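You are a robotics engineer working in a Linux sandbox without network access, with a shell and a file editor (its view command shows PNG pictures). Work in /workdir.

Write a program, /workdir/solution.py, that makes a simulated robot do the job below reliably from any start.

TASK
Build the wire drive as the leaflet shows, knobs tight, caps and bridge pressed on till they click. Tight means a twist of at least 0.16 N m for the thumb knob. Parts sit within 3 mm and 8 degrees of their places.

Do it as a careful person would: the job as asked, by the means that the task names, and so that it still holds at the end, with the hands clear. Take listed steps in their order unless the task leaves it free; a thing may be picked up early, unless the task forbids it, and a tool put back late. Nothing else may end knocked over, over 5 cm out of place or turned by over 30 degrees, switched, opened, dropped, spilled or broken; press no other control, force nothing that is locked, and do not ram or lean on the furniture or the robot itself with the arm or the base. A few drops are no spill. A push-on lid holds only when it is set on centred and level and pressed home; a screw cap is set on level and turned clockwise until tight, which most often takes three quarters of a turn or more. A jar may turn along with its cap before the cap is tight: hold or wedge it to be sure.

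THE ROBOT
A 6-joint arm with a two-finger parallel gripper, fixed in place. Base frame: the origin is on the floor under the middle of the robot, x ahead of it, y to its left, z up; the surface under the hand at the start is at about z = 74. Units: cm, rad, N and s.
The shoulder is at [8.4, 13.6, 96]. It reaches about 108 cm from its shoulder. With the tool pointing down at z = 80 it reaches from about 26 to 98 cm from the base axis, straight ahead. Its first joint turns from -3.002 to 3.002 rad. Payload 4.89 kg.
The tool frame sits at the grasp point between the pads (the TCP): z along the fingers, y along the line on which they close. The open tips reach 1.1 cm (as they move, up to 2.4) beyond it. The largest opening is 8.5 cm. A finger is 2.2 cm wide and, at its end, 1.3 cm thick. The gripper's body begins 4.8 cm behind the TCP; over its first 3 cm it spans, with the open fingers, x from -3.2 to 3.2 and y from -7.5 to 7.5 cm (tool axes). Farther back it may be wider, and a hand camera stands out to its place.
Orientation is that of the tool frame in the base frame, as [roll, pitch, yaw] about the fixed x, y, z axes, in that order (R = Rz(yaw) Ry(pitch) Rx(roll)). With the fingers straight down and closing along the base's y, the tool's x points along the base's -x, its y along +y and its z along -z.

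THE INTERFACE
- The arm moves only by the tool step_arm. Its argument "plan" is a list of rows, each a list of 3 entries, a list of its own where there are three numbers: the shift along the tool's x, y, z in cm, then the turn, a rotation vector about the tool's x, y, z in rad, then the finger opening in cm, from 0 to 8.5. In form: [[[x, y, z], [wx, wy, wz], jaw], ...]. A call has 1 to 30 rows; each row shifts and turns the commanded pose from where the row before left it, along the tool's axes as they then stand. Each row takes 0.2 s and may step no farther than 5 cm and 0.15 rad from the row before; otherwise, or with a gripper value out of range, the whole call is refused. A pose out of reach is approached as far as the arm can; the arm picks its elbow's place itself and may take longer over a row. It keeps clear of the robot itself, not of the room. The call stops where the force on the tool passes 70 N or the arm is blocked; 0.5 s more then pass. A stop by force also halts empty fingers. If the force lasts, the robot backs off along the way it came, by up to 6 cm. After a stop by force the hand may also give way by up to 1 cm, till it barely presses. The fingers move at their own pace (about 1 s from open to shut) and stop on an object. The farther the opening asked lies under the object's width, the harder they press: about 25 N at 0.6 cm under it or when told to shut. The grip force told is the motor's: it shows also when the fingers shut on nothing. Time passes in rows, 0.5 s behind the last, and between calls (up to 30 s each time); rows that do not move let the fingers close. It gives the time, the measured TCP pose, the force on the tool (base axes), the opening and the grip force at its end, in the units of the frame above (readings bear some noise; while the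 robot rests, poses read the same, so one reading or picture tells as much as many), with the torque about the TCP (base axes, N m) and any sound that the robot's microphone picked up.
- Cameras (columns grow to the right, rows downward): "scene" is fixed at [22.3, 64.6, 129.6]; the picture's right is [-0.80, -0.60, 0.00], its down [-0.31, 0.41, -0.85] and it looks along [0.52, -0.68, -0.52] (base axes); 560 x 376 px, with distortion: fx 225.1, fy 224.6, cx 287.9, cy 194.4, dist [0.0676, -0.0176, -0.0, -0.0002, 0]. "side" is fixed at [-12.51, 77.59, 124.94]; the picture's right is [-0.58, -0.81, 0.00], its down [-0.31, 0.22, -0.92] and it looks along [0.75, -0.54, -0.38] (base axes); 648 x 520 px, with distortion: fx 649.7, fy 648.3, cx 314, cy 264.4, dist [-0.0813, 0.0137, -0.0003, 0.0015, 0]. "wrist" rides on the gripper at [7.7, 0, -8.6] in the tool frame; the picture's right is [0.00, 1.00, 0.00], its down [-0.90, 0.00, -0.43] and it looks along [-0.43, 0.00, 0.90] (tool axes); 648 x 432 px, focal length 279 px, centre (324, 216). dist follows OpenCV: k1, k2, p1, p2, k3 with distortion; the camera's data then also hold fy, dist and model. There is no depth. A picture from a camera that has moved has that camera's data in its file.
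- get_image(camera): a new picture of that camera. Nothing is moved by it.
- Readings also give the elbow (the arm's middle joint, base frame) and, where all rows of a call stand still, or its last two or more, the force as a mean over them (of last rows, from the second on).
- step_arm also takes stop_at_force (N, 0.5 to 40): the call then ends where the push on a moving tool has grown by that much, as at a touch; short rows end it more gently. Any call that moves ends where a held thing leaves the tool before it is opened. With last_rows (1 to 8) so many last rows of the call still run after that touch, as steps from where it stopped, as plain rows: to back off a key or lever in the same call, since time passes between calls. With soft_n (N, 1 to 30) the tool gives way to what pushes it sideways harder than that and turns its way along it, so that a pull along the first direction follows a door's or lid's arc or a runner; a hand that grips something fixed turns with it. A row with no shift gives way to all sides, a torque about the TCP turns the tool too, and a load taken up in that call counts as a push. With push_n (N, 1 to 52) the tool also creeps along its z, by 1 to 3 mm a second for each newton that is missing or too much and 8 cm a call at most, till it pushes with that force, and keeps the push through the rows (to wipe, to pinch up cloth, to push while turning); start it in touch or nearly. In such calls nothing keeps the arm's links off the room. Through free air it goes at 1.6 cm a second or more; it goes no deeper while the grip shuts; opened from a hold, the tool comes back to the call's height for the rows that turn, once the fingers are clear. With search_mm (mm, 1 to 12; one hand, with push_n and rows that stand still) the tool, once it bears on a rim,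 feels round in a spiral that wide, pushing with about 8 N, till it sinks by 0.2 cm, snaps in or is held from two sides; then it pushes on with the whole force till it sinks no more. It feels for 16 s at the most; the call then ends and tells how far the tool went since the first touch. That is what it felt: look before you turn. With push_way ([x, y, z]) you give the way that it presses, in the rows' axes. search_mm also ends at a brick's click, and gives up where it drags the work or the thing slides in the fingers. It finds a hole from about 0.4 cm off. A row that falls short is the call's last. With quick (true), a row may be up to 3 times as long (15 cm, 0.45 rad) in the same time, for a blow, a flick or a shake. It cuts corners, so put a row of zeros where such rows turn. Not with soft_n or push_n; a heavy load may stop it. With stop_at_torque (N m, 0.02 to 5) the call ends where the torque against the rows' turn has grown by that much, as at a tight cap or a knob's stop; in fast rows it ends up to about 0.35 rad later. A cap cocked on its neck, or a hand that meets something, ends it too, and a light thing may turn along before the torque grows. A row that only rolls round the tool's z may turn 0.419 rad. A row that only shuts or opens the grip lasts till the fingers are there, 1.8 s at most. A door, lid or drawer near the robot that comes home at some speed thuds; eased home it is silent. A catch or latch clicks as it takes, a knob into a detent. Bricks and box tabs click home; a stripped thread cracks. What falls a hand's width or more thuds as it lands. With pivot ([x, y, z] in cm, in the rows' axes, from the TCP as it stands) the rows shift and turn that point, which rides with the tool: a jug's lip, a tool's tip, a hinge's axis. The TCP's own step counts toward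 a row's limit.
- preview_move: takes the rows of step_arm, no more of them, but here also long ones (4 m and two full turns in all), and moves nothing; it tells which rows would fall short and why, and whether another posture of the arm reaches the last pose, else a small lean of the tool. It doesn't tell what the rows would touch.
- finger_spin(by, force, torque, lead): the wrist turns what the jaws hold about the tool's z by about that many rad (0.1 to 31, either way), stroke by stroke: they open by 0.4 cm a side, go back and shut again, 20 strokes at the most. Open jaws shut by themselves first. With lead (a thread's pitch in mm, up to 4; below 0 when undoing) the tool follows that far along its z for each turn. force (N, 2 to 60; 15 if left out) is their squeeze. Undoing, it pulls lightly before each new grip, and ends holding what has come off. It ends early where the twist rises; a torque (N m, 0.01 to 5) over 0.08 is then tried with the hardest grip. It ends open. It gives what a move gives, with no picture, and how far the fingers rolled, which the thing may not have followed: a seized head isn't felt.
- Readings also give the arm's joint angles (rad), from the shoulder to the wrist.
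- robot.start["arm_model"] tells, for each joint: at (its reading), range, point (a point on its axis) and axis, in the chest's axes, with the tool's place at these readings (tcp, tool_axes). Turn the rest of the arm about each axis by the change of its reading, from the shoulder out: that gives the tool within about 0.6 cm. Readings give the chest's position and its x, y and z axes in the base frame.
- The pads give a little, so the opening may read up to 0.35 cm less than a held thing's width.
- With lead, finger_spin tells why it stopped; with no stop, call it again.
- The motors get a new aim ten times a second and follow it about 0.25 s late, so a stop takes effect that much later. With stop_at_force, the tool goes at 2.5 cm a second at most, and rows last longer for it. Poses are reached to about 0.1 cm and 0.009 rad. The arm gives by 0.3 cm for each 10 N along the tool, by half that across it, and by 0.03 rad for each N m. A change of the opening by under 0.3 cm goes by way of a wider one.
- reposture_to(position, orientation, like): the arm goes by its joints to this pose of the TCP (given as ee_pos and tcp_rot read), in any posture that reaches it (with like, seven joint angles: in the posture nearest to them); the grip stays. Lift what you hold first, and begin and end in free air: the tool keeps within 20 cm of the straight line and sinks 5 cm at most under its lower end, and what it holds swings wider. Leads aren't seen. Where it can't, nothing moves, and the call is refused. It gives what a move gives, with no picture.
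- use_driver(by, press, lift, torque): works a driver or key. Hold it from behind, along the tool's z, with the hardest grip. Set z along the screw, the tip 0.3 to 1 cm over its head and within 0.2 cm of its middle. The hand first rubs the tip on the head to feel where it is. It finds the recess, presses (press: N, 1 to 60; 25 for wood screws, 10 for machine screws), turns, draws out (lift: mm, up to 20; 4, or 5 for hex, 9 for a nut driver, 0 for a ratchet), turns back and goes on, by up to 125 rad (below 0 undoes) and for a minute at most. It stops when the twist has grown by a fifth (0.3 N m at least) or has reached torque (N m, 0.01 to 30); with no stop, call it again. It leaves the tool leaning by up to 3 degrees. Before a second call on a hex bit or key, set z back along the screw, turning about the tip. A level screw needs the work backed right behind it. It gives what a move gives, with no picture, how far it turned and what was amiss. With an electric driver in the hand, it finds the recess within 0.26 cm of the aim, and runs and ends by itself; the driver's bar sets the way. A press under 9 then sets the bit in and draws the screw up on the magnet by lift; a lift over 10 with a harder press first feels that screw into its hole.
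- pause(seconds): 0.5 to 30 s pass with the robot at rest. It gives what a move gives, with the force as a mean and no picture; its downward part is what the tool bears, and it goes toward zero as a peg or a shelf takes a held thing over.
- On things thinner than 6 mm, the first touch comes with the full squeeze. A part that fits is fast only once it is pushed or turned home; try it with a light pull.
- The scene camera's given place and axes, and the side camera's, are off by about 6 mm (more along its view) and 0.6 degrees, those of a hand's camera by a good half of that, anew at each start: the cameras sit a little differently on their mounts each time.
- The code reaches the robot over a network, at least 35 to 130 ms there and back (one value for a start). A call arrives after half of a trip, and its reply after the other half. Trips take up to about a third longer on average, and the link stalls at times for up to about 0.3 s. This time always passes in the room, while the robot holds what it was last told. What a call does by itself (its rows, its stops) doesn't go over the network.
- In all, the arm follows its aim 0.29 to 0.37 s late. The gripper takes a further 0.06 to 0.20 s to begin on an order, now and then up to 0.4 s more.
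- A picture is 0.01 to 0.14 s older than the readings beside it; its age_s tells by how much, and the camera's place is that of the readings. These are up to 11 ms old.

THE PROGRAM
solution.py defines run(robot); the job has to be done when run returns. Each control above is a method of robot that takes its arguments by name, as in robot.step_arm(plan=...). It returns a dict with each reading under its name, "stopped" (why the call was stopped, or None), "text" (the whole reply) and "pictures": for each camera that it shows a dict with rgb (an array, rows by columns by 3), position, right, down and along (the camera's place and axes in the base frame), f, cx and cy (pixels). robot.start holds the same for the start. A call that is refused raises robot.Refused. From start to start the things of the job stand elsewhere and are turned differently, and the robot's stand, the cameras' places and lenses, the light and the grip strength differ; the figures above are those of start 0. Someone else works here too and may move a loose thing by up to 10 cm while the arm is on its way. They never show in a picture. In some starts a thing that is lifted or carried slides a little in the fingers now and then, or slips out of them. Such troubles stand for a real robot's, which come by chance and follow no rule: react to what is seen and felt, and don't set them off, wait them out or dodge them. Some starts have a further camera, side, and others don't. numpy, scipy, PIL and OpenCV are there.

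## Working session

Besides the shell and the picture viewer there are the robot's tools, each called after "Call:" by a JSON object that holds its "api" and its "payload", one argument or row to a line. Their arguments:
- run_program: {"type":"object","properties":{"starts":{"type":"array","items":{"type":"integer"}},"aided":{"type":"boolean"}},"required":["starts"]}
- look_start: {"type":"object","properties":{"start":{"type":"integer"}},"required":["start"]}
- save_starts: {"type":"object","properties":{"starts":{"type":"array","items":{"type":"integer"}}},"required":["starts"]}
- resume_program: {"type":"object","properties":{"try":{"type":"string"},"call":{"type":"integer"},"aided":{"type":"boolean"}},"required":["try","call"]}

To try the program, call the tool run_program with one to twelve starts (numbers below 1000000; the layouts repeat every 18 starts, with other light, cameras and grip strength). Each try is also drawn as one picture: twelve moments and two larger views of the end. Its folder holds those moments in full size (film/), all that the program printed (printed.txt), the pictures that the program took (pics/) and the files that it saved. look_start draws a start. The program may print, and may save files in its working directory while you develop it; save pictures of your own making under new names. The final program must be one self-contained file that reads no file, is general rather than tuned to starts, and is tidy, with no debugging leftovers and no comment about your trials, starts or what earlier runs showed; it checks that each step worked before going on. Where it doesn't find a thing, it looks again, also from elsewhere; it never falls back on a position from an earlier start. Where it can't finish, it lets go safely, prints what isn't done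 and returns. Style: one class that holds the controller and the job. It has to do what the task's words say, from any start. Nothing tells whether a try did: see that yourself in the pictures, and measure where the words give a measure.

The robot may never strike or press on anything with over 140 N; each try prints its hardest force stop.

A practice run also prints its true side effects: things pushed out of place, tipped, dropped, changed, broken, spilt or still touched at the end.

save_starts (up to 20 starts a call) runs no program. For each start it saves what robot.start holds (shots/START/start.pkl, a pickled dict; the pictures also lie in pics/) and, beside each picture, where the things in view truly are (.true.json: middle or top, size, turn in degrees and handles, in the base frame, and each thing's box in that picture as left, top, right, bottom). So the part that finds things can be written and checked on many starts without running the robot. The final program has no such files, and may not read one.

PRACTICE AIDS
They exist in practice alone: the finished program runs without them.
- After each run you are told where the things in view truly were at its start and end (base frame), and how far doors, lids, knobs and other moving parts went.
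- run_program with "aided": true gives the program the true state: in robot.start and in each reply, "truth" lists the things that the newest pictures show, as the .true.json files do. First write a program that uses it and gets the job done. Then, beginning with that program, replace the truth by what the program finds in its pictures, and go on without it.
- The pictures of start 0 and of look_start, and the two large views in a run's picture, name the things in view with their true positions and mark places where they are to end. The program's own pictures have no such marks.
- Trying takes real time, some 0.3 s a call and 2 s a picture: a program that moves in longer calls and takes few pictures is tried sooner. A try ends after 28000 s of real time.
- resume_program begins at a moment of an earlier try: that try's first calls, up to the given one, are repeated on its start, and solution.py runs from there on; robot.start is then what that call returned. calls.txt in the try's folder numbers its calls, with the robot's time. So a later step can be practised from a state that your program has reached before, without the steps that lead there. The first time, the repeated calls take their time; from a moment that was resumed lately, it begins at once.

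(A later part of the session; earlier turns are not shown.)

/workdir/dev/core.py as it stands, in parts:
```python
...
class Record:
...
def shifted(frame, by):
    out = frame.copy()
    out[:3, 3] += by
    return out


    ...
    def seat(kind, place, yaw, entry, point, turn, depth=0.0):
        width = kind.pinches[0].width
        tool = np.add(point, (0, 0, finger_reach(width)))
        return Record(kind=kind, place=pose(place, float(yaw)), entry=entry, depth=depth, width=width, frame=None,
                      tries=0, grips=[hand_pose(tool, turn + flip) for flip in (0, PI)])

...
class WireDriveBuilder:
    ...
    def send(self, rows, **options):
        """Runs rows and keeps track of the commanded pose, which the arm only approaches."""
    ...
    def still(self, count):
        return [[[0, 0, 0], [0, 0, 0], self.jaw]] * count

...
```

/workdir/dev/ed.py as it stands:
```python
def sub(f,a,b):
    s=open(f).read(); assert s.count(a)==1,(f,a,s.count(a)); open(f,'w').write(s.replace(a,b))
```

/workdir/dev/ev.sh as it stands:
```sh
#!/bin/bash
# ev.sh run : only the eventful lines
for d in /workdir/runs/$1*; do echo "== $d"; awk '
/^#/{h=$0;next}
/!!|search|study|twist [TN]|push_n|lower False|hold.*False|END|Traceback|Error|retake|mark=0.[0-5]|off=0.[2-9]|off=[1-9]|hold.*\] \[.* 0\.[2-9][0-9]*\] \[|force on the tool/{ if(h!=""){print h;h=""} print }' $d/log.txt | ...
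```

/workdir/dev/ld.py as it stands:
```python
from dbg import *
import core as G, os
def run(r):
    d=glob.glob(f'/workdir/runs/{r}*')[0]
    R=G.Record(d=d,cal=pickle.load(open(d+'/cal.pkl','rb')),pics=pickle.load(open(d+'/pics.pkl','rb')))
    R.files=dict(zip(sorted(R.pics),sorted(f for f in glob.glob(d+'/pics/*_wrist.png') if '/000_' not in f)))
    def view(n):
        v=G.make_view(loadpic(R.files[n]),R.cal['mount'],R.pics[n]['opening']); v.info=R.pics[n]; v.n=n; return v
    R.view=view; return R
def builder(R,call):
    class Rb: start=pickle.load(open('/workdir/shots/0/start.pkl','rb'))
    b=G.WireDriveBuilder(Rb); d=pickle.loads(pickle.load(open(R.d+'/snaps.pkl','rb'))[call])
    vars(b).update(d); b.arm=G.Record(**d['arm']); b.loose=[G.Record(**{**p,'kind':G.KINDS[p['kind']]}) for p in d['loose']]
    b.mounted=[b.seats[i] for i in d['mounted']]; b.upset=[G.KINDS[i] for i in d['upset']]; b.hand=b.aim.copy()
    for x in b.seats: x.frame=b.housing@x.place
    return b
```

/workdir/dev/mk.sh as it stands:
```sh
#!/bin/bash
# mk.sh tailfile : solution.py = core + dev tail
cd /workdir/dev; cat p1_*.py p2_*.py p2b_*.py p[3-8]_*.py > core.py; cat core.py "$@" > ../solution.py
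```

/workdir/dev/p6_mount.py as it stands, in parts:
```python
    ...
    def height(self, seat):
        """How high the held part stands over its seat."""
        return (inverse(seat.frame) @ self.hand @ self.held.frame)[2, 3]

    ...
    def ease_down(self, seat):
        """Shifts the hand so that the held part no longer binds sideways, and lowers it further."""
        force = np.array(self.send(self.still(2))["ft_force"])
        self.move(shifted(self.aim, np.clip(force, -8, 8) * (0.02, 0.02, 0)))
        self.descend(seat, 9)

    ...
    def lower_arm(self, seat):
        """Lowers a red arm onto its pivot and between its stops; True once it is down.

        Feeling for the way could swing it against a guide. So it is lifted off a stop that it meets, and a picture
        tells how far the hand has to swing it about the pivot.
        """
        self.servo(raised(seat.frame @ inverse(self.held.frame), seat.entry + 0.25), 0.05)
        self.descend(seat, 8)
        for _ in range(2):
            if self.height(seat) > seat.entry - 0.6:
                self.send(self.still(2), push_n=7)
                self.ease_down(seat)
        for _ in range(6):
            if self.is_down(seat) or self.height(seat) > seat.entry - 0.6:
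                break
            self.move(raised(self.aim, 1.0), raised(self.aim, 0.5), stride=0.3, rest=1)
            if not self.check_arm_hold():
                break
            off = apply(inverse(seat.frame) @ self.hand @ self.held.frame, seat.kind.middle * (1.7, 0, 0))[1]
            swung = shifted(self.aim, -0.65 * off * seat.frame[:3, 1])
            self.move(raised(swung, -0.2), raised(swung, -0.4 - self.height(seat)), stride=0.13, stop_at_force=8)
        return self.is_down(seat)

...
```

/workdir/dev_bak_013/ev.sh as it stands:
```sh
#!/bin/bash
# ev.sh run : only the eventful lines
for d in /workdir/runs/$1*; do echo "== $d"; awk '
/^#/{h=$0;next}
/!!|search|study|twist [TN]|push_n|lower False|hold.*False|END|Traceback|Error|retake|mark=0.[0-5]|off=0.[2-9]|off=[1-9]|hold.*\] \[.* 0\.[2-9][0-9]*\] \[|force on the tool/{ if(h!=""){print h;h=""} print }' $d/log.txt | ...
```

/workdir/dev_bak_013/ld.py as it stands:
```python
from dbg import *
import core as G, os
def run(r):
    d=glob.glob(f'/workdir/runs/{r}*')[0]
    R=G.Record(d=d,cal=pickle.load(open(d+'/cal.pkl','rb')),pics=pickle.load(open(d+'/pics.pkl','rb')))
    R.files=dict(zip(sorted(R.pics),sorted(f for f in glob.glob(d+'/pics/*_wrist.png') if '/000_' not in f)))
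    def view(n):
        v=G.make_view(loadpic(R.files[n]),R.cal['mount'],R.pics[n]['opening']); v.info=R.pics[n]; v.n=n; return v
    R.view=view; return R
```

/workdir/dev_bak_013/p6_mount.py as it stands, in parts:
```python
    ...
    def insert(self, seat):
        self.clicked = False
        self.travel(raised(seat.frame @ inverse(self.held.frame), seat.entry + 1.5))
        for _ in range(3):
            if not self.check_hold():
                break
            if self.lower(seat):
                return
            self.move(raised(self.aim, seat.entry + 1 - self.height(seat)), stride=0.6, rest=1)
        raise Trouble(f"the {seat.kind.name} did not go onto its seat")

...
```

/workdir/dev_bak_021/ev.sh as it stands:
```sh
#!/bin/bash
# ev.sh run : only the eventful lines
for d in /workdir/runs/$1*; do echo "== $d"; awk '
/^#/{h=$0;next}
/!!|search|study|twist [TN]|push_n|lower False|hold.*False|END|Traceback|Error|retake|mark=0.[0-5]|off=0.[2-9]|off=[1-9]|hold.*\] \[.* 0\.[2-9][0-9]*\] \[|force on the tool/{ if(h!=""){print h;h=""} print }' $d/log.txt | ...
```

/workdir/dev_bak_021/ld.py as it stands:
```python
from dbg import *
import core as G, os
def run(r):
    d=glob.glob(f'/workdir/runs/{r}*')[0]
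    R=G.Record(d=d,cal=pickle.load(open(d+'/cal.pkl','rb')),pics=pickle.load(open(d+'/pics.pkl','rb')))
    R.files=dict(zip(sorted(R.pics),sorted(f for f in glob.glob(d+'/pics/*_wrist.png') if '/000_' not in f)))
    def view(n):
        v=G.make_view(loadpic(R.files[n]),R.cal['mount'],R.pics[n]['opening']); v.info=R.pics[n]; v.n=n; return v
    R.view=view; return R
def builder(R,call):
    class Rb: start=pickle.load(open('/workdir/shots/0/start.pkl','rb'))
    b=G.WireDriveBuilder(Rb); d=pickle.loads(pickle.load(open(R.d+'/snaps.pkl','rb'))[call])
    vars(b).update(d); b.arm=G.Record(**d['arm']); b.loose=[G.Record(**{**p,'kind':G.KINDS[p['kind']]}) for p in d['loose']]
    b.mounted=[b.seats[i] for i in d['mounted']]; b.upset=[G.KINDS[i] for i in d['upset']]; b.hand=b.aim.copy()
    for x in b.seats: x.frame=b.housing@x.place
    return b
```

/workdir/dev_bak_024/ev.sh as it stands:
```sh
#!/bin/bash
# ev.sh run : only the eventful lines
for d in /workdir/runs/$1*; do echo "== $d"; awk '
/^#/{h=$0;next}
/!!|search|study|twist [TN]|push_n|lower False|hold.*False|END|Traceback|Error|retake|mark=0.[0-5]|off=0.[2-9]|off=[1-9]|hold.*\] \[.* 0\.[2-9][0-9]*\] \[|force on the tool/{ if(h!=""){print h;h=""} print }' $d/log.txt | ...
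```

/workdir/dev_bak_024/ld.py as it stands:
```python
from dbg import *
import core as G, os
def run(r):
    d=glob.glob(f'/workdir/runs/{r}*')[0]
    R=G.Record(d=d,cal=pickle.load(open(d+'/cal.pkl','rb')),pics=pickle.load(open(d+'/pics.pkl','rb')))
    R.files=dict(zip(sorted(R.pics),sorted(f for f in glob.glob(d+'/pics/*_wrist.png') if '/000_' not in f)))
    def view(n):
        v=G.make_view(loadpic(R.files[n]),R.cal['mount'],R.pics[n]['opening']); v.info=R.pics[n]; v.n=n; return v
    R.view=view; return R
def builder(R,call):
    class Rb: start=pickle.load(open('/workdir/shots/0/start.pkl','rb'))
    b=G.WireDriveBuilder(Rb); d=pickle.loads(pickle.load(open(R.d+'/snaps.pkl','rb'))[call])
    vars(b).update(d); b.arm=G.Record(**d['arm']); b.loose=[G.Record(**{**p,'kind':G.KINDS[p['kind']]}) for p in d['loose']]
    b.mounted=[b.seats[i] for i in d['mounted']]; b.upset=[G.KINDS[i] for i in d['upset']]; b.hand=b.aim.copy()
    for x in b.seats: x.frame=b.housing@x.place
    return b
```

```bash
cd /workdir/dev; python - <<'E'
from ed import sub
f='p6_mount.py'
sub(f,'''        for _ in range(2):
            if self.height(seat) > seat.entry - 0.6:
                self.send(self.still(2), push_n=7)
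                self.ease_down(seat)
        for _ in range(6):
''','''        if self.height(seat) > seat.entry - 0.6:
            self.send(self.still(2), push_n=7)
            self.ease_down(seat)
        for aside in (0, 0, 0.12, -0.12, 0.2, -0.2):
''')
sub(f,"swung = shifted(self.aim, -0.65 * off * seat.frame[:3, 1])","swung = shifted(self.aim, 0.65 * (aside - off) * seat.frame[:3, 1])")
sub(f,'''        for _ in range(2):
            if not check():''','''        for _ in range(3):
            if not check():''')
E
bash mk.sh tail_log.py; cat p2_find.py p2b_fallen.py
```

```text
# ---------------------------------------------------------------- finding things

def ramp(values, low, high):
    return np.clip((values - low) / (high - low), 0, 1)


def tones(image):
    """Brightness, redness and blueness on a log scale."""
    red, green, blue = np.log(cv2.GaussianBlur(image, (0, 0), 0.7) + 8).transpose(2, 0, 1)
    return np.dstack([(red + 2 * green + blue) / 4, red - green, blue - green])


def bench_tone(views):
    pixels = np.vstack([tones(view.image)[view.free > 0][::17] for view in views])
    return np.median(pixels[pixels[:, 2] < np.median(pixels[:, 2])], axis=0)


def contrast(view, bench):
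    """The picture's tones less those of the bare bench round about, and where it is light enough for the bench."""
    tone = tones(view.image)
    bare = (np.abs(tone - bench) < (0.9, 0.08, 0.13)).all(2) & (view.free > 0)
    small = cv2.resize(np.dstack([tone, np.ones(bare.shape)]).astype(np.float32) * bare[..., None], None,
                       fx=0.25, fy=0.25, interpolation=cv2.INTER_AREA)
    small = cv2.GaussianBlur(small, (0, 0), 4) + 0.05 * cv2.GaussianBlur(small, (0, 0), 15)
    ground = (small[..., :3] + 1e-3 * bench) / (small[..., 3:] + 1e-3)
    ground = cv2.resize(ground.astype(np.float32), bare.shape[::-1])
    return tone - ground, tone[..., 0] > bench[0] - 1


def glare(yellow, bright):
    """Those bright patches that are shot through with yellow: brass that mirrors a lamp."""
    both = cv2.morphologyEx(np.minimum(1, yellow + bright), cv2.MORPH_CLOSE, np.ones((5, 5)))
    labels = cv2.connectedComponents((both > 0.4).astype(np.uint8))[1]
    share = np.bincount(labels.ravel(), yellow.ravel()) / np.bincount(labels.ravel())
    return both * (labels > 0) * (share[labels] > 0.1)


def colours(view, bench):
    """For each colour of part, how surely each pixel shows it."""
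    tone, lit = contrast(view, bench)
    light, redness, blueness = tone.transpose(2, 0, 1)
    red = ramp(redness, 0.22, 0.45)
    blue = ramp(blueness, 0.3, 0.5) * ramp(-redness, 0.1, 0.2)
    green = ramp(-redness, 0.16, 0.32) * ramp(-blueness, -0.2, 0)
    yellow = ramp(-blueness, 0.12, 0.26) * (1 - red) * (1 - green)
    yellow = np.maximum(yellow, glare(yellow, ramp(light, 0.08, 0.2) * (1 - np.max([red, blue, green], axis=0))))
    grey = np.maximum(ramp(blueness + 0.15 * ramp(light, 0.1, 1), 0.04, 0.12), ramp(np.abs(light + 0.2), 0.55, 0.95))
    grey *= 1 - np.max([red, blue, green, yellow], axis=0)
    some = np.minimum(1, red + blue + green + yellow + grey)
    return {"red": red, "blue": blue, "green": green, "yellow": yellow, "grey": grey, "any": some,
            "pale": grey * ramp(light, -0.7, -0.3), "bare": (1 - some) * lit}


def frame_points(width, ys):
    """Points round a rectangle."""
    corners = np.array([(-width, ys[0], 0), (width, ys[0], 0), (width, ys[1], 0), (-width, ys[1], 0)], float)
    return np.vstack([edge_samples(a, b, 4) for a, b in zip(corners, np.roll(corners, -1, axis=0))])


def scan(views, colour, inner, outer, xs, ys, z, yaws):
    """The pose of a grid that puts the inner points on a colour and the outer points off it, and how well."""
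    places = np.stack(np.meshgrid(xs, ys, [z]), -1).reshape(-1, 1, 3)
    points = np.vstack([inner, outer])
    best = (-1.0, None)
    for yaw in yaws:
        world = places + apply(pose(turn=float(yaw)), points)
        total, count = 0, 0.2
        for view in views:
            pixels = project(view, world)
            seen = sample(view.free, pixels, cv2.INTER_NEAREST)
            total, count = total + seen * (2 * sample(view.colours[colour], pixels) - 1), count + seen
        votes = total / count
        merit = (votes[:, :len(inner)].mean(1) - votes[:, len(inner):].mean(1)) / 2
        if merit.max() > best[0]:
            best = (merit.max(), pose(places[merit.argmax(), 0], float(yaw)))
    return best


def find_housing(views, bench):
    """The housing's pose to within about half a centimetre, or None."""
    inner, outer = frame_points(12.2, (-4.2, 4.6)), frame_points(17.5, (-8.5, 8.5))
    merit, frame = scan(views, "grey", inner, outer, np.arange(40, 96, 1.5), np.arange(-36, 64, 1.5),
                        bench + HOUSING_HEIGHT - 1, np.arange(-PI, 0, 0.1))
    if merit < 0.5:
        return None
    fits = []
    for turn in (0.0, PI):
        fit = sweep(views, HOUSING, raised(frame, 1) @ pose(turn=turn), (1.8, 1.8, 0, 0, 0, 0.12), count=15)
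        fits.append(sweep(views, HOUSING, fit, (0.5, 0.5, 0, 0, 0, 0.03)))

    def motor(fit):
        pixels = [project(view, apply(fit, [(3, y, -1) for y in range(7, 12)]))[None] for view in views]
        return sum((sample(view.colours["grey"] * view.free, at)).sum() for view, at in zip(views, pixels))

    return max(fits, key=motor)


def find_leaflet(views, bench):
    """The pose of the middle of the leaflet's lower edge, with y pointing away from the reader, or None."""
    inner, outer = frame_points(19.5, (1.2, 14)), frame_points(23, (-2, 40))
    inner, outer = apply(LEAFLET_SLOPE, inner), apply(LEAFLET_SLOPE, outer[outer[:, 1] < 20])
    merit, frame = scan(views, "pale", inner, outer, np.arange(56, 122, 1.5), np.arange(-45, 75, 1.5), bench,
                        np.arange(-PI / 2 - 0.6, -PI / 2 + 0.61, 0.08))
    if merit < 0.35:
        return None
    frame = sweep(views, LEAFLET, frame, (2, 2, 0, 0, 0, 0.08), count=15)
    return refine(views, LEAFLET, frame, (1, 1, 0, 0, 0, 0.1))


def calibrate(views, housing, mount):
    """Fits the housing's pose and the camera's place on its mount to pictures from many sides."""
    for view in views:
        alone = sweep([view], HOUSING, housing, (1.2, 1.2, 0.9, 0, 0, 0), count=15)
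        alone = refine([view], HOUSING, alone, (1, 1, 1, 0.02, 0.02, 0.02), widths=(3, 2, 2, 1.2, 0.8))
        view.marks = project(view, apply(alone, HOUSING.points))
    stiffness = np.diag(1 / np.array([1, 1, 1, 0.1] + [0.4] * 3 + [0.01] * 3) ** 2)
    for width in (30, 6, 3, 1.5, 1, 0.8, 0.6, 0.6):
        normal, pull = stiffness.copy(), -stiffness @ np.r_[np.zeros(4), mount[:3, 3], rotvec(mount)]
        for edges in gather(views, HOUSING, housing, (), 6):
            offset, strength = nearest_edges(edges, 1.5 * width)
            if width > 2:
                offset, strength = ((edges.view.marks[edges.ids] - edges.pixels) * edges.across).sum(1), 1
            lever = np.c_[leverage(edges, housing)[:, (0, 1, 2, 5)], -leverage(edges, edges.view.camera)]
            weighted = lever.T * edge_weights(offset, strength, width)
            normal += weighted @ lever
            pull += weighted @ offset
        step = np.linalg.solve(normal, pull)
        housing, mount = housing @ pose(step[:3], step[3]), mount @ pose(step[4:7], step[7:])
        for view in views:
            view.camera = view.told @ mount
    return housing, mount


def silhouette(view, shape, frame, grown=0):
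    mask = outline(view, shape.solids, frame, np.zeros_like(view.free), 1)
    return cv2.dilate(mask, np.ones((2 * grown + 1,) * 2, np.uint8))


def rule_out(views, shape, frame):
    """Takes a known thing out of the search."""
    for view in views:
        if apply(inverse(view.camera) @ frame, shape.corners)[:, 2].max() > 3:
            view.open &= 1 - silhouette(view, shape, frame, 5 if shape is LEAFLET_STAND else 2)


def overlap(views, kind, frame):
    """How well a part's silhouette matches a patch of its colour, and what share of it is in sight."""
    hits, size, spill, sight = 0, 0, 0, 0
    for view in views:
        corners = project(view, apply(frame, kind.corners))
        if (np.abs(corners - view.centre) > 2 * view.centre).any():
            continue
        inside, own = silhouette(view, kind, frame), view.colours[kind.colour]
        border = silhouette(view, kind, frame, round(0.7 * view.focal / distance_to(view, frame[:3, 3]))) - inside
        whole = inside.sum() / max(0.01, (np.abs(corners - view.centre) < view.centre).all(1).mean())
        inside, border = inside * view.open > 0, border * view.open > 0
        hits += (0.7 * own[inside] + 0.3 * view.colours["any"][inside]).sum()
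        size += inside.sum()
        spill += own[border].sum()
        sight = max(sight, inside.sum() / max(whole, 1))
    return hits / max(size + spill, 1), sight


def distance_to(view, point):
    return np.linalg.norm(point - view.camera[:3, 3])


def middle_of(part):
    return apply(part.frame, part.kind.middle)


def patches(views, bench):
    """Coloured patches of a part's size that no known thing explains; grey, cut-off and distant ones come last."""
    found = []
    for view in views:
        for colour in {kind.colour for kind in KINDS}:
            mask = ((view.colours[colour] > 0.5) & (view.open > 0)).astype(np.uint8)
            _, labels, stats, middles = cv2.connectedComponentsWithStats(mask)
            for label in 1 + np.flatnonzero(stats[1:, 4] > 25):
                spot = on_level(view, middles[label], bench + 0.8)
                depth, distance = apply(inverse(view.camera), spot)[2], distance_to(view, spot)
                area = stats[label, 4] * (depth / view.focal) ** 2 * depth / distance
                if 0.9 < area < 70 and distance < 70:
                    patch = (labels == label).astype(np.uint8)
                    around = (cv2.dilate(patch, np.ones((int(3 * view.focal / distance),) * 2)) - patch) * view.open > 0
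                    if around.any() and view.colours["bare"][around].mean() > 0.55:
                        cut = (cv2.dilate(patch, np.ones((3, 3))) > view.open).any()
                        found.append(Record(colour=colour, spot=np.r_[spot[:2], bench], view=view,
                                            pixels=np.nonzero(patch), distance=distance, cut=cut))
    return sorted(found, key=lambda patch: (patch.colour == "grey", patch.cut, patch.distance))


def overhead(view, spot, half, grid):
    """A camera in the same place that looks straight down, with a spot of the bench in its middle."""
    flat = Record(camera=pose(view.camera[:3, 3], (PI, 0, 0)), focal=(view.camera[2, 3] - spot[2]) / grid, centre=0)
    flat.centre = half - project(flat, spot)
    return flat


def guesses(views, kind, rest, spot):
    """The poses near a spot in which a part lying a certain way covers most of its colour, with their merits."""
    grid = 0.2 if kind.radius > 3 else 0.12
    half, reach = int((kind.radius + 2) / grid), int(kind.radius / grid) + 4
    steps = np.arange(-half - reach, half + reach + 1) * grid
    ground = spot + np.stack(np.meshgrid(steps, -steps, [0]), -1)[:, :, 0]
    evidence = [sample((view.colours[kind.colour] + view.colours["any"] - 1) * view.open, project(view, ground))
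                for view in views]
    flats = [overhead(view, spot, half, grid) for view in views]
    level = abs(rest[2, 2]) > 0.99
    period = 2 * PI / kind.symmetry if level else 2 * PI
    found = []
    for yaw in np.arange(0, period, min(0.3, 0.6 / kind.radius) if kind.symmetry <= 2 or not level else 7):
        frame = pose(spot, float(yaw)) @ rest
        merit = sum(cv2.matchTemplate(seen.astype(np.float32), outline(
            flat, kind.solids, frame, np.zeros((2 * half + 1,) * 2, np.float32), 1), cv2.TM_CCORR)
                    for flat, seen in zip(flats, evidence))
        _, best, _, (column, row) = cv2.minMaxLoc(merit)
        found.append((best * grid ** 2, yaw, shifted(frame, ((column - reach) * grid, (reach - row) * grid, 0))))
    found.sort(key=lambda guess: -guess[0])
    turned = [guess for guess in found if abs(wrap(guess[1] - found[0][1], period)) > 1.2]
    return [(merit, kind, frame) for merit, _, frame in found[:1] + turned[:1]]


def settle(views, kind, frame, others, play=0.3):
    """Fits a part that lies on the bench to the edges near its supposed pose."""
    turns = kind.symmetry <= 2 or abs(frame[2, 2]) < 0.99
    spread = (1, 1, 0, 0, 0, 0.1 * turns)
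    frame = sweep(views, kind, frame, (play, play, 0, 0, 0, turns * play / kind.radius), others, count=9)
    frame = refine(views, kind, frame, spread, others)
    if kind is TENSIONER:
        frame = max((refine(views, kind, frame @ pose((x, 0, 0)), spread, others) for x in (-1, -0.5, 0, 0.5, 1)),
                    key=lambda fit: agreement(views, kind, fit, others))
    if kind is DRIVE_ROLL and not turns:
        frame = max((frame @ pose(turn=turn) for turn in np.linspace(-PI / 6, PI / 6, 10, endpoint=False)),
                    key=lambda fit: agreement(views, kind, fit, others, len(kind.solids)))
        frame = refine(views, kind, frame, (1, 1, 0, 0, 0, 0.1), others)
    return frame


def showing(views, point, radius):
    """The three pictures that show a point from nearest and most steeply, and the most of a circle round it."""
    def cost(view):
        share = sample(view.open, project(view, point + ring(radius, 0))[None], cv2.INTER_NEAREST).mean()
        return distance_to(view, point) ** 3 / (view.camera[2, 3] - point[2]) ** 2 / (0.1 + share) ** 2

    views = [view for view in views if sample(view.free, project(view, point)[None, None], cv2.INTER_NEAREST)[0, 0]]
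    return sorted(views, key=cost)[:3]


def likeness(views, kind, frame, others):
    """A mark for a supposed part: its colour, its outline and the holes that it should show."""
    match, sight = overlap(views, kind, frame)
    if match < 0.45 or sight < 0.6:
        return 0.0
    holes = [agreement(views, kind, frame, others, len(kind.solids) + index) for index in range(len(kind.holes))]
    return match + agreement(views, kind, frame, others) + 0.05 * (frame[2, 2] > 0.99) \
        + 0.4 * max(0, max(holes, default=0) - 0.4)


def identify(views, patch, kinds, upset, others):
    """The part that best explains a patch, or None. Parts of the upset kinds may lie any way up."""
    kinds = [kind for kind in kinds if kind.colour == patch.colour]
    views = showing(views, patch.spot + (0, 0, 0.8), 4) or [patch.view]
    found = [guess for kind in kinds for rest in kind.rests[:None if kind in upset else 1]
             for guess in guesses(views, kind, rest, patch.spot)]
    found = sorted((guess for guess in found if silhouette(patch.view, *guess[1:], 2)[patch.pixels].mean() > 0.3),
                   key=lambda guess: -guess[0])
    parts = []
    for merit, kind, frame in found[:12]:
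        if merit > 0 and merit > 0.55 * found[0][0]:
            frame = settle(views, kind, frame, others)
            parts.append(Record(kind=kind, frame=frame, mark=likeness(views, kind, frame, others),
                                distance=distance_to(views[0], patch.spot), examined=False))
    return max((part for part in parts if part.mark > 1.25), key=lambda part: part.mark, default=None)


def find_parts(views, bench, kinds, upset, others):
    """The parts that the pictures show where they are still open to the search."""
    parts, tried = [], []
    for patch in patches(views, bench):
        if patch.view.open[patch.pixels].mean() < 0.5 or any(
                patch.colour == other.colour and np.linalg.norm(patch.spot - other.spot) < 1 for other in tried):
            continue
        tried.append(patch)
        part = identify(views, patch, kinds, upset, others)
        if part:
            parts.append(part)
            rule_out(views, part.kind, part.frame)
    return parts


def mark_changes(earlier, later, housing):
    """Notes in later pictures how surely each pixel differs from the earlier picture from the same place."""
    corners = apply(housing, block((-12, 12), (-5, 5), (0.5,)))
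    cross = cv2.getStructuringElement(cv2.MORPH_CROSS, (3, 3))
    for new in later:
        old = min(earlier, key=lambda view: distance_to(view, new.camera[:3, 3]))
        warp = cv2.getPerspectiveTransform(*(project(view, corners).astype(np.float32) for view in (old, new)))
        before, now = cv2.warpPerspective(tones(old.image), warp, new.free.shape[::-1]), tones(new.image)
        now -= np.median((now - before)[new.free > 0], axis=0)
        change = np.maximum(now - cv2.dilate(before, cross), cv2.erode(before, cross) - now).clip(0)
        change = (np.linalg.norm(change * np.float32((1, 2, 2)), axis=2) - 0.02).clip(0)
        new.changed = change / (change + 0.1)


def changed_to(view, kind):
    """How surely each pixel has changed to the colour of a part."""
    return view.changed * (0.2 + 0.8 * view.colours[kind.colour])


def changed_share(views, kind, frame):
    """How much of a part's silhouette has changed to its colour."""
    masks = [silhouette(view, kind, frame) * view.free for view in views]
    return sum((changed_to(view, kind) * mask).sum() for view, mask in zip(views, masks)) / (200 + np.sum(masks))


def changed_space(views, kind, housing, cell):
    """The middles of a grid's cells round the housing, and how surely all pictures show a change in each."""
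    cells = np.stack(np.mgrid[-24:24:cell, -15:17:cell, -HOUSING_HEIGHT - cell:7:cell], -1)
    total, count = 0, 0.3
    for view in views:
        pixels = project(view, apply(housing, cells)).reshape(len(cells), -1, 2)
        seen = sample(view.free, pixels, cv2.INTER_NEAREST)
        total, count = total + seen * sample(changed_to(view, kind), pixels), count + seen
    changed = (total / count).reshape(cells.shape[:3]) ** 2
    changed[(np.abs(cells - (0, 0, -3.2)) < (13.2, 5.4, 3)).all(-1)] = changed[:, :, 0] = -1
    return cells, changed


def apart(kind, one, other):
    """How far two poses of a part are from each other."""
    probes = block((0,), (0,), (0, 1.5)) if kind.symmetry > 2 else kind.corners
    return np.linalg.norm(apply(one, probes) - apply(other, probes), axis=1).max()


def filling_poses(views, kind, housing, cell=0.2):
    """Unlike poses on or against the housing in which a part best fills what has changed, by random descent."""
    (cells, changed), chance = changed_space(views, kind, housing, cell), np.random.default_rng()
    odds = (changed * (changed > 0.04) * (cells[..., 2] > -1.6)).ravel() + 1e-9
    places = cells.reshape(-1, 3)[chance.choice(odds.size, 2000, p=odds / odds.sum())]
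    turns, merits = Rotation.random(len(places), chance).as_matrix(), np.full(len(places), -9.0)
    probes = chance.permutation(kind.points)[:80] - kind.middle
    for step in np.geomspace(3, 0.1, 300):
        moved = chance.normal(places, step / 6)
        turned = Rotation.from_rotvec(chance.normal(0, step / kind.radius, places.shape)).as_matrix() @ turns
        hit = np.rint(((moved - cells[0, 0, 0])[..., None] + turned @ probes.T) / cell).astype(int)
        tried = changed.take(np.ravel_multi_index(hit.swapaxes(0, 1), changed.shape, "clip")).mean(1)
        better = tried > merits
        places[better], turns[better], merits[better] = moved[better], turned[better], tried[better]
    kept = []
    for index in np.argsort(-merits):
        frame = housing @ pose(places[index], rotvec(turns[index])) @ pose(-kind.middle)
        near = [other for other in kept if np.linalg.norm(apply(other - frame, kind.middle)) < 2]
        if len(near) < 8 and all(apart(kind, frame, other) > 0.6 for other in near):
            kept.append(frame)
        if len(kept) == 30:
            break
    return kept


def fit_freely(views, kind, frame, others):
    """Fits a part that may lie at any slant to the edges near its supposed pose."""
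    spread = (1, 1, 1, 0.3, 0.3, 0.3)
    frame = sweep(views, kind, frame, (0.4,) * 3 + (0.4 / kind.radius,) * 3, count=5)
    frame = refine(views, kind, frame, spread, widths=(3, 2, 1.2))
    return refine(views, kind, frame, spread, others, widths=(0.8, 0.6))


def fit_any_way(views, kind, frames, others):
    """The best fit of a part near some poses, or turned over from there; in a tie the upright one."""
    for _ in range(2):
        best = max((fit_freely(views, kind, frame, others) for frame in frames),
                   key=lambda fit: agreement(views, kind, fit, others) + 0.015 * fit[2, 2])
        frames = turned_over(kind, best)
    return best


def turned_over(kind, frame):
    """A pose, and those in which a part would look much the same."""
    turns = [(0, 0, 0), (0, 0, PI)] + [axis * step * PI / 4 for axis in np.eye(3)[:2] for step in range(1, 8)]
    return [frame @ pose(kind.middle, turn) @ pose(-kind.middle) for turn in turns]


def is_home(seat, frame):
    """Whether a pose is that of a part on its seat."""
    return np.linalg.norm(apply(frame - seat.frame, seat.kind.middle)) < 0.25 and frame[2, 2] > np.cos(0.12)
```

Call:
{"api": "run_program", "payload": {
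  "starts": [125,126,131,132,133,134]
}}

```text
start 125: the program ran to its end; ended at 1449 s after 549 calls; force stops 0; side effects: none; picture: runs/029_start125/film.png
truly, at the start (base frame, cm): inlet guide middle [56.4, 19.5, 75.3], turned -36.0 degrees; middle guide middle [85.8, 19.3, 75.3], turned -7.0 degrees; outlet guide middle [64.3, -6.7, 75.3], turned 147.0 degrees; drive roll middle [82.5, 27.5, 74.6], turned -101.0 degrees; left red arm middle [86.6, 42.9, 75.7], turned 26.0 degrees; pressure roll middle [75.6, 32.5, 74.6], turned -72.0 degrees; tensioner middle [78.9, 61.4, 74.9], turned -66.0 degrees; drive roll middle [62.0, -34.7, 74.6], turned -48.0 degrees; right red arm middle [80.2, -9.4, 75.7], turned -94.0 degrees; pressure roll middle [93.0, -17.6, 74.6], turned -177.0 degrees; tensioner middle [78.4, -24.2, 74.9], turned -120.0 degrees; thumb knob middle [74.4, 48.3, 75.0], turned -143.0 degrees; yellow cap middle [74.6, 71.9, 74.6], turned 175.0 degrees; thumb knob middle [79.3, 5.7, 75.0], turned 125.0 degrees; yellow cap middle [77.2, -36.6, 74.6], turned -86.0 degrees; green bridge middle [59.8, 44.6, 74.8], turned 101.0 degrees
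truly, at the end (base frame, cm): inlet guide middle [71.7, 24.9, 78.3], turned -90.0 degrees; middle guide middle [71.7, 15.0, 78.3], turned -90.0 degrees; outlet guide middle [71.7, 5.1, 78.3], turned 90.0 degrees; drive roll middle [69.7, 19.5, 78.6], turned -91.0 degrees; left red arm middle [74.1, 20.0, 78.7], turned -89.0 degrees; pressure roll middle [73.7, 19.5, 78.6], turned -18.0 degrees; tensioner middle [74.3, 23.6, 79.6], turned -90.0 degrees; drive roll middle [69.6, 10.5, 78.6], turned -90.0 degrees; right red arm middle [74.3, 10.0, 78.7], turned -90.0 degrees; pressure roll middle [73.8, 10.5, 78.6], turned 118.0 degrees; tensioner middle [74.3, 6.4, 79.6], turned -90.0 degrees; thumb knob middle [69.7, 10.5, 80.2], turned 51.0 degrees; yellow cap middle [73.8, 10.5, 79.9], turned 175.0 degrees; thumb knob middle [69.7, 19.5, 80.2], turned 109.0 degrees; yellow cap middle [73.7, 19.5, 79.9], turned -45.0 degrees; green bridge middle [74.5, 15.0, 79.7], turned 90.0 degrees
the inlet guide was not where the fingers came down
the drive roll was not between the fingers
The wire drive is built.

start 126: the program ran to its end; ended at 1358 s after 503 calls; force stops 0; side effects: none; picture: runs/029_start126/film.png
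truly, at the start (base frame, cm): inlet guide middle [74.4, 53.7, 75.3], turned -41.0 degrees; middle guide middle [63.3, 2.7, 75.3], turned -35.0 degrees; outlet guide middle [74.5, 19.0, 75.3], turned 164.0 degrees; drive roll middle [44.7, 41.6, 74.6], turned -28.0 degrees; left red arm middle [73.4, 30.6, 75.7], turned 8.0 degrees; pressure roll middle [63.2, 52.4, 74.6], turned -133.0 degrees; tensioner middle [58.0, 45.1, 74.9], turned 90.0 degrees; drive roll middle [47.5, -12.1, 74.6], turned 169.0 degrees; right red arm middle [49.1, 25.4, 75.7], turned 57.0 degrees; pressure roll middle [76.8, -6.3, 74.6], turned 83.0 degrees; tensioner middle [70.7, -20.9, 74.9], turned 161.0 degrees; thumb knob middle [85.1, 47.3, 75.0], turned -97.0 degrees; yellow cap middle [60.6, 37.6, 74.6], turned -60.0 degrees; thumb knob middle [56.3, -7.5, 75.0], turned 23.0 degrees; yellow cap middle [58.6, -2.8, 74.6], turned -95.0 degrees; green bridge middle [78.2, 43.1, 74.8], turned -159.0 degrees
truly, at the end (base frame, cm): inlet guide middle [61.7, 29.9, 78.3], turned -90.0 degrees; middle guide middle [61.7, 20.0, 78.3], turned -90.0 degrees; outlet guide middle [61.7, 10.1, 78.3], turned 91.0 degrees; drive roll middle [59.6, 24.5, 78.6], turned -29.0 degrees; left red arm middle [64.3, 25.0, 78.7], turned -90.0 degrees; pressure roll middle [63.8, 24.5, 78.6], turned -159.0 degrees; tensioner middle [64.3, 28.6, 79.6], turned -90.0 degrees; drive roll middle [59.7, 15.5, 78.6], turned -90.0 degrees; right red arm middle [64.1, 15.0, 78.7], turned -91.0 degrees; pressure roll middle [63.7, 15.5, 78.6], turned 20.0 degrees; tensioner middle [64.3, 11.4, 79.6], turned -90.0 degrees; thumb knob middle [59.7, 15.5, 80.2], turned -30.0 degrees; yellow cap middle [63.8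, 24.5, 79.9], turned -20.0 degrees; thumb knob middle [59.7, 24.5, 80.2], turned -92.0 degrees; yellow cap middle [63.7, 15.5, 79.9], turned -155.0 degrees; green bridge middle [64.5, 20.0, 79.7], turned 90.0 degrees
the drive roll was not between the fingers
The wire drive is built.

start 131: the program ran to its end; ended at 1367 s after 502 calls; force stops 0; side effects: none; picture: runs/029_start131/film.png
truly, at the start (base frame, cm): inlet guide middle [77.6, 49.5, 75.3], turned 178.0 degrees; middle guide middle [64.0, 7.4, 75.3], turned 52.0 degrees; outlet guide middle [70.2, 16.8, 75.3], turned 115.0 degrees; drive roll middle [63.1, 54.9, 74.6], turned 158.0 degrees; left red arm middle [68.1, 77.3, 75.7], turned 152.0 degrees; pressure roll middle [57.0, 77.2, 74.6], turned 108.0 degrees; tensioner middle [59.5, 66.2, 74.9], turned 44.0 degrees; drive roll middle [54.2, 32.0, 74.6], turned -79.0 degrees; right red arm middle [72.8, 5.5, 75.7], turned -36.0 degrees; pressure roll middle [49.7, 16.9, 74.6], turned -64.0 degrees; tensioner middle [52.2, 2.4, 74.9], turned -146.0 degrees; thumb knob middle [78.0, 67.4, 75.0], turned -73.0 degrees; yellow cap middle [68.7, 29.9, 74.6], turned 104.0 degrees; thumb knob middle [51.7, 24.5, 75.0], turned -163.0 degrees; yellow cap middle [49.4, -13.5, 74.6], turned -24.0 degrees; green bridge middle [73.0, 37.1, 74.8], turned 104.0 degrees
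truly, at the end (base frame, cm): inlet guide middle [61.7, 34.9, 78.3], turned -90.0 degrees; middle guide middle [61.7, 25.0, 78.3], turned 90.0 degrees; outlet guide middle [61.7, 15.1, 78.3], turned 90.0 degrees; drive roll middle [59.6, 29.5, 78.6], turned 90.0 degrees; left red arm middle [64.2, 30.0, 78.7], turned -90.0 degrees; pressure roll middle [63.8, 20.5, 78.6], turned 166.0 degrees; tensioner middle [64.3, 33.6, 79.6], turned -89.0 degrees; drive roll middle [59.6, 20.5, 78.6], turned -150.0 degrees; right red arm middle [64.2, 20.0, 78.7], turned -90.0 degrees; pressure roll middle [63.8, 29.5, 78.6], turned -64.0 degrees; tensioner middle [64.3, 16.4, 79.6], turned -90.0 degrees; thumb knob middle [59.6, 20.5, 80.2], turned -115.0 degrees; yellow cap middle [63.8, 20.5, 79.9], turned 154.0 degrees; thumb knob middle [59.7, 29.5, 80.2], turned 45.0 degrees; yellow cap middle [63.8, 29.5, 79.9], turned 16.0 degrees; green bridge middle [64.5, 25.0, 79.7], turned 90.0 degrees
The wire drive is built.

start 132: the program ran to its end; ended at 1191 s after 452 calls; force stops 0; side effects: none; picture: runs/029_start132/film.png
truly, at the start (base frame, cm): inlet guide middle [65.2, 27.6, 75.3], turned -122.0 degrees; middle guide middle [82.6, 7.9, 75.3], turned 151.0 degrees; outlet guide middle [69.3, -27.5, 75.3], turned 26.0 degrees; drive roll middle [73.8, 30.3, 74.6], turned -74.0 degrees; left red arm middle [54.5, 22.7, 75.7], turned -153.0 degrees; pressure roll middle [60.2, 46.3, 74.6], turned 97.0 degrees; tensioner middle [76.6, 39.8, 74.9], turned -106.0 degrees; drive roll middle [87.0, -23.7, 74.6], turned -126.0 degrees; right red arm middle [58.7, -3.5, 75.7], turned 91.0 degrees; pressure roll middle [66.7, -14.1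, 74.6], turned 97.0 degrees; tensioner middle [50.4, -39.5, 74.9], turned 2.0 degrees; thumb knob middle [59.7, 52.2, 75.0], turned 156.0 degrees; yellow cap middle [72.6, 24.7, 74.6], turned 71.0 degrees; thumb knob middle [57.5, -31.2, 75.0], turned 96.0 degrees; yellow cap middle [73.8, -21.2, 74.6], turned -150.0 degrees; green bridge middle [53.3, 5.3, 74.8], turned 5.0 degrees
truly, at the end (base frame, cm): inlet guide middle [66.7, 14.9, 78.3], turned -90.0 degrees; middle guide middle [66.7, 5.0, 78.3], turned 90.0 degrees; outlet guide middle [66.7, -4.9, 78.3], turned 90.0 degrees; drive roll middle [64.6, 9.5, 78.6], turned -92.0 degrees; left red arm middle [69.2, 10.0, 78.7], turned -89.0 degrees; pressure roll middle [68.7, 0.5, 78.6], turned -17.0 degrees; tensioner middle [69.3, 13.6, 79.6], turned -90.0 degrees; drive roll middle [64.6, 0.5, 78.6], turned -90.0 degrees; right red arm middle [69.1, 0.0, 78.7], turned -91.0 degrees; pressure roll middle [68.7, 9.5, 78.6], turned 132.0 degrees; tensioner middle [69.3, -3.6, 79.6], turned -90.0 degrees; thumb knob middle [64.7, 9.5, 80.2], turned -11.0 degrees; yellow cap middle [68.7, 9.5, 79.9], turned 61.0 degrees; thumb knob middle [64.7, 0.5, 80.2], turned 0.0 degrees; yellow cap middle [68.7, 0.5, 79.9], turned 160.0 degrees; green bridge middle [69.5, 5.0, 79.7], turned -90.0 degrees
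The wire drive is built.

start 133: the program ran to its end; ended at 1301 s after 479 calls; force stops 0; side effects: none; picture: runs/029_start133/film.png
truly, at the start (base frame, cm): inlet guide middle [68.1, 73.1, 75.3], turned 71.0 degrees; middle guide middle [76.1, 19.4, 75.3], turned 67.0 degrees; outlet guide middle [56.6, -5.2, 75.3], turned 156.0 degrees; drive roll middle [84.4, 50.5, 74.6], turned -176.0 degrees; left red arm middle [70.9, 56.9, 75.7], turned -77.0 degrees; pressure roll middle [74.0, 27.9, 74.6], turned -41.0 degrees; tensioner middle [61.3, 71.1, 74.9], turned 2.0 degrees; drive roll middle [44.1, -15.0, 74.6], turned 73.0 degrees; right red arm middle [79.2, -16.3, 75.7], turned 165.0 degrees; pressure roll middle [76.7, -1.3, 74.6], turned 31.0 degrees; tensioner middle [63.1, -27.8, 74.9], turned -17.0 degrees; thumb knob middle [69.3, 42.2, 75.0], turned 131.0 degrees; yellow cap middle [51.8, 54.0, 74.6], turned -41.0 degrees; thumb knob middle [70.1, 5.0, 75.0], turned -100.0 degrees; yellow cap middle [69.0, -7.1, 74.6], turned 53.0 degrees; green bridge middle [43.1, 61.7, 74.8], turned 131.0 degrees
truly, at the end (base frame, cm): inlet guide middle [61.7, 24.9, 78.3], turned -90.0 degrees; middle guide middle [61.7, 15.0, 78.3], turned 90.0 degrees; outlet guide middle [61.7, 5.1, 78.3], turned 90.0 degrees; drive roll middle [59.7, 10.5, 78.6], turned -151.0 degrees; left red arm middle [64.2, 20.0, 78.7], turned -90.0 degrees; pressure roll middle [63.8, 19.6, 78.6], turned -44.0 degrees; tensioner middle [64.3, 23.6, 79.6], turned -90.0 degrees; drive roll middle [59.7, 19.5, 78.6], turned 151.0 degrees; right red arm middle [64.2, 10.0, 78.7], turned -90.0 degrees; pressure roll middle [63.7, 10.5, 78.6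], turned -38.0 degrees; tensioner middle [64.3, 6.5, 79.6], turned -90.0 degrees; thumb knob middle [59.7, 19.5, 80.2], turned -35.0 degrees; yellow cap middle [63.8, 19.5, 79.9], turned -80.0 degrees; thumb knob middle [59.7, 10.5, 80.2], turned -114.0 degrees; yellow cap middle [63.7, 10.5, 79.9], turned -7.0 degrees; green bridge middle [64.5, 15.0, 79.7], turned 90.0 degrees
The wire drive is built.

start 134: the program ran to its end; ended at 1237 s after 409 calls; force stops 0; side effects: none; picture: runs/029_start134/film.png
truly, at the start (base frame, cm): inlet guide middle [71.6, 38.3, 75.3], turned 100.0 degrees; middle guide middle [70.6, -38.6, 75.3], turned 31.0 degrees; outlet guide middle [53.9, -19.2, 75.3], turned -67.0 degrees; drive roll middle [78.4, 15.5, 74.6], turned 141.0 degrees; left red arm middle [70.8, 47.4, 75.7], turned -162.0 degrees; pressure roll middle [49.3, 24.8, 74.6], turned 105.0 degrees; tensioner middle [80.0, 59.3, 74.9], turned 62.0 degrees; drive roll middle [60.9, -8.7, 74.6], turned 51.0 degrees; right red arm middle [76.8, -22.2, 75.7], turned -104.0 degrees; pressure roll middle [75.5, -8.2, 74.6], turned -150.0 degrees; tensioner middle [69.7, -22.6, 74.9], turned -164.0 degrees; thumb knob middle [50.8, 46.7, 75.0], turned -36.0 degrees; yellow cap middle [60.1, 21.9, 74.6], turned 171.0 degrees; thumb knob middle [90.8, -15.3, 75.0], turned 175.0 degrees; green bridge middle [54.5, 3.4, 74.8], turned -124.0 degrees
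truly, at the end (base frame, cm): inlet guide middle [66.7, 19.9, 78.3], turned -90.0 degrees; middle guide middle [68.0, -17.5, 76.0], turned 86.0 degrees; outlet guide middle [53.9, -19.2, 75.3], turned -67.0 degrees; drive roll middle [78.4, 15.5, 74.6], turned 141.0 degrees; left red arm middle [70.8, 47.4, 75.7], turned -162.0 degrees; pressure roll middle [49.3, 24.8, 74.6], turned 105.0 degrees; tensioner middle [80.0, 59.3, 74.9], turned 62.0 degrees; drive roll middle [60.9, -8.7, 74.6], turned 51.0 degrees; right red arm middle [76.8, -22.2, 75.7], turned -104.0 degrees; pressure roll middle [75.5, -8.2, 74.6], turned -150.0 degrees; tensioner middle [69.7, -22.5, 74.9], turned -164.0 degrees; thumb knob middle [50.8, 46.7, 75.0], turned -36.0 degrees; yellow cap middle [60.1, 21.9, 74.6], turned 171.0 degrees; thumb knob middle [90.8, -15.3, 75.0], turned 175.0 degrees; yellow cap middle [73.8, -0.3, 74.6], turned -164.0 degrees; green bridge middle [54.5, 3.4, 74.8], turned -124.0 degrees
the middle guide slipped out of the fingers
the middle guide was not found
the middle guide was not found
the middle guide was not found
the middle guide was not found
the middle guide was not found
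the middle guide was not found
the middle guide was not found
Not mounted: middle guide, outlet guide, drive roll, drive roll, thumb knob, thumb knob, left red arm, right red arm, green bridge, pressure roll, pressure roll, yellow cap, yellow cap, tensioner, tensioner
```

```bash
cd /workdir/dev; cut -c1-200 ../runs/029_start134/log.txt | head -60; cat y2.py
```

```text
 study [pic3] + 16 minmark 1.53 odd [] - []
housing [66.79 10.04 76.92] [ 0.16 -0.03  0.41] clarity 0.86
# 50 [<inlet guide -11.2>] t 120.8 cpu 50
  grasp t 131.3 <inlet guide [71.7 37.6 75.3] up1.0 m1.87> {opening=2.60 mark=2.24 width=1.20} lean 0.01  w 1.18 33.7 
  hold 61 True [0.86 0.87] [ 0. -0.  0.] [-0.  0.  0.] 
   . 65 step_arm {'stop_at_force': 8} [0.05 0.   0.34] F [0.3, -1.4, -0.2] w 1.18 touch 
   . 66 step_arm {'push_n': 8, 'search_mm': 3} [ 0.12 -0.08  0.03] F [0.2, 1.0, 0.3] w 1.18 stopped in row 3: it sank and bears again, or is held from two sides; the commanded pose is now the measured
  lower True [ 0.12 -0.08  0.03] [0.2, 1.0, 0.3] yaw 10
 inspect <inlet guide -11.2> 0.85 
 inspect <inlet guide -11.2> 0.85 
# 77 [<middle guide 0.0>] t 166.9 cpu 51
  grasp t 180.5 <middle guide [ 70.6 -38.6  75.3] up1.0 m1.68> {opening=2.60 mark=2.38 width=1.20} lean 0.0  w 1.18 33.3 
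  . 86 step_arm {} [20.52  1.76  6.16] F [-0.2, 1.6, -0.2] w 0.2 stopped in row 18: the held thing left the tool; the commanded pose is now the measured one ['heard: thud']
  !! 86 insert the middle guide slipped out of the fingers [ 68.45 -10.48  86.58] t 184.6 stopped in row 18: the held thing left the tool; the commanded pose is now the measured one
recover 86 [<middle guide 0.0>]
# 87 [<middle guide 0.0>] t 186.1 cpu 53
  search 87 [middle guide]
   search_housing 87 [middle guide]
    pin_down 104 0.32 None
   study [pic116] + 8 minmark 1.37 odd [('middle guide', -1)] - []
   search_housing 138 [middle guide]
    pin_down 155 0.27 None
   !! 155 search the middle guide was not found [ 69.13 -15.23  94.5 ] t 401.5 None
recover 155 [<middle guide 0.0>]
# 156 [<middle guide 0.0>] t 431.5 cpu 164
  search 156 [middle guide]
   study [pic158] + 8 minmark 1.39 odd [('middle guide', -1)] - []
   search_housing 180 [middle guide]
    pin_down 197 0.29 None
   !! 197 search the middle guide was not found [ 69.36 -16.68  94.35] t 539.7 None
recover 197 [<middle guide 0.0>]
# 198 [<middle guide 0.0>] t 568.8 cpu 234
  search 198 [middle guide]
   study [pic200] + 8 minmark 1.39 odd [('middle guide', -1)] - []
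   search_housing 222 [middle guide]
    pin_down 239 0.32 None
   !! 239 search the middle guide was not found [ 69.21 -15.71  93.19] t 670.6 None
recover 239 [<middle guide 0.0>]
# 240 [<middle guide 0.0>] t 699.4 cpu 295
  search 240 [middle guide]
   study [pic242] + 8 minmark 1.40 odd [('middle guide', -1)] - []
   search_housing 264 [middle guide]
    pin_down 281 0.26 None
   !! 281 search the middle guide was not found [ 69.59 -14.68  94.07] t 806.7 None
recover 281 [<middle guide 0.0>]
# 282 [<middle guide 0.0>] t 837.2 cpu 370
  search 282 [middle guide]
   study [pic284] + 8 minmark 1.36 odd [('middle guide', -1)] - []
   search_housing 306 [middle guide]
    pin_down 323 0.31 None
   !! 323 search the middle guide was not found [ 69.16 -16.08  93.43] t 939.5 None
recover 323 [<middle guide 0.0>]
# 324 [<middle guide 0.0>] t 970.2 cpu 433
  search 324 [middle guide]
   study [pic326] + 8 minmark 1.38 odd [('middle guide', -1)] - []
   search_housing 348 [middle guide]
    pin_down 365 0.34 None
   !! 365 search the middle guide was not found [ 69.37 -15.55  93.09] t 1072.9 None
recover 365 [<middle guide 0.0>]
# 366 [<middle guide 0.0>] t 1104.4 cpu 497
from ld import *
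import sys
R=run(sys.argv[1]); lo,hi=int(sys.argv[2]),int(sys.argv[3])
ims=[label(gam(R.view(n).image,0.7)[:,:,::-1].copy(),str(n)) for n in sorted(R.pics) if lo<=n<=hi]
print(len(ims)); sheet(ims,int(sys.argv[4]) if len(sys.argv)>4 else 3)
```

```bash
cd /workdir/dev; bash ev.sh 029_start12 150 | grep -v "push_n': 1[048]"
```

```text
== /workdir/runs/029_start125
# 50 [<inlet guide -11.2>] t 123.2 cpu 49
   !! 54 grasp the inlet guide was not where the fingers came down [55.03 20.25 77.77] t 131.0 None
# 55 [<inlet guide -11.2>] t 132.8 cpu 50
  search 55 [inlet guide]
   study [pic58] + [<inlet guide [55.7 19.9 75.3] up1.0 m1.80>] - []
    study [pic65] + [<inlet guide [55.7 19.9 75.3] up1.0 m1.79>] - []
# 148 [<drive roll -4.5>] t 309.8 cpu 65
   !! 155 grasp the drive roll was not between the fingers [82.41 27.38 76.51] t 323.4 None
# 156 [<drive roll -4.5>] t 325.1 cpu 67
  search 156 [drive roll]
   search_housing 156 [drive roll]
   study [pic159] + [<drive roll [82.4 17.5 74.5] up1.0 m1.92>] - []
    study [pic168] + [<drive roll [82.4 17.5 74.5] up1.0 m1.89>] - []
# 200 [<drive roll 4.5>] t 442.3 cpu 96
   study [pic203] + [<drive roll [ 61.9 -34.7  74.5] up1.0 m1.92>] - []
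# 495 [<tensioner -8.6>] t 1345.7 cpu 158
   . 509 {'push_n': 8, 'search_mm': 3} [-0.02 -0.02 -0.  ] F [0.1, 0.0, 1.1] w 1.66 it sank and bears again, or is held from two sides
# 520 [<tensioner 8.6>] t 1393.3 cpu 160
END 16 t 1448.5 cpu 163
== /workdir/runs/029_start126
# 97 [<outlet guide 11.2>] t 203.8 cpu 51
   . 111 {'push_n': 8, 'search_mm': 3} [-0.02  0.09  0.02] F [0.4, -0.5, -0.1] w 1.2 it sank and bears again, or is held from two sides
# 122 [<drive roll -4.5>] t 252.7 cpu 55
   !! 128 grasp the drive roll was not between the fingers [44.72 41.5  76.51] t 265.3 None
# 129 [<drive roll -4.5>] t 266.8 cpu 56
  search 129 [drive roll]
   study [pic132] + [<drive roll [41.  46.3 74.5] up1.0 m1.79>] - []
    study [pic139] + [<drive roll [41.  46.3 74.5] up1.0 m1.87>] - []
# 172 [<drive roll 4.5>] t 365.9 cpu 72
   study [pic175] + [<drive roll [ 47.5 -12.1  74.5] up1.0 m1.82>] - []
# 430 [<yellow cap 4.5>] t 1211.0 cpu 140
   . 442 {'push_n': 8, 'search_mm': 3} [-0.03 -0.13 -0.02] F [0.6, 0.2, -0.1] w 1.93 it sank and bears again, or is held from two sides
# 479 [<tensioner 8.6>] t 1305.2 cpu 147
END 16 t 1357.5 cpu 151
```

```bash
cd /workdir/dev; python y2.py 029_start134 88 114 4
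```

```text
13
```

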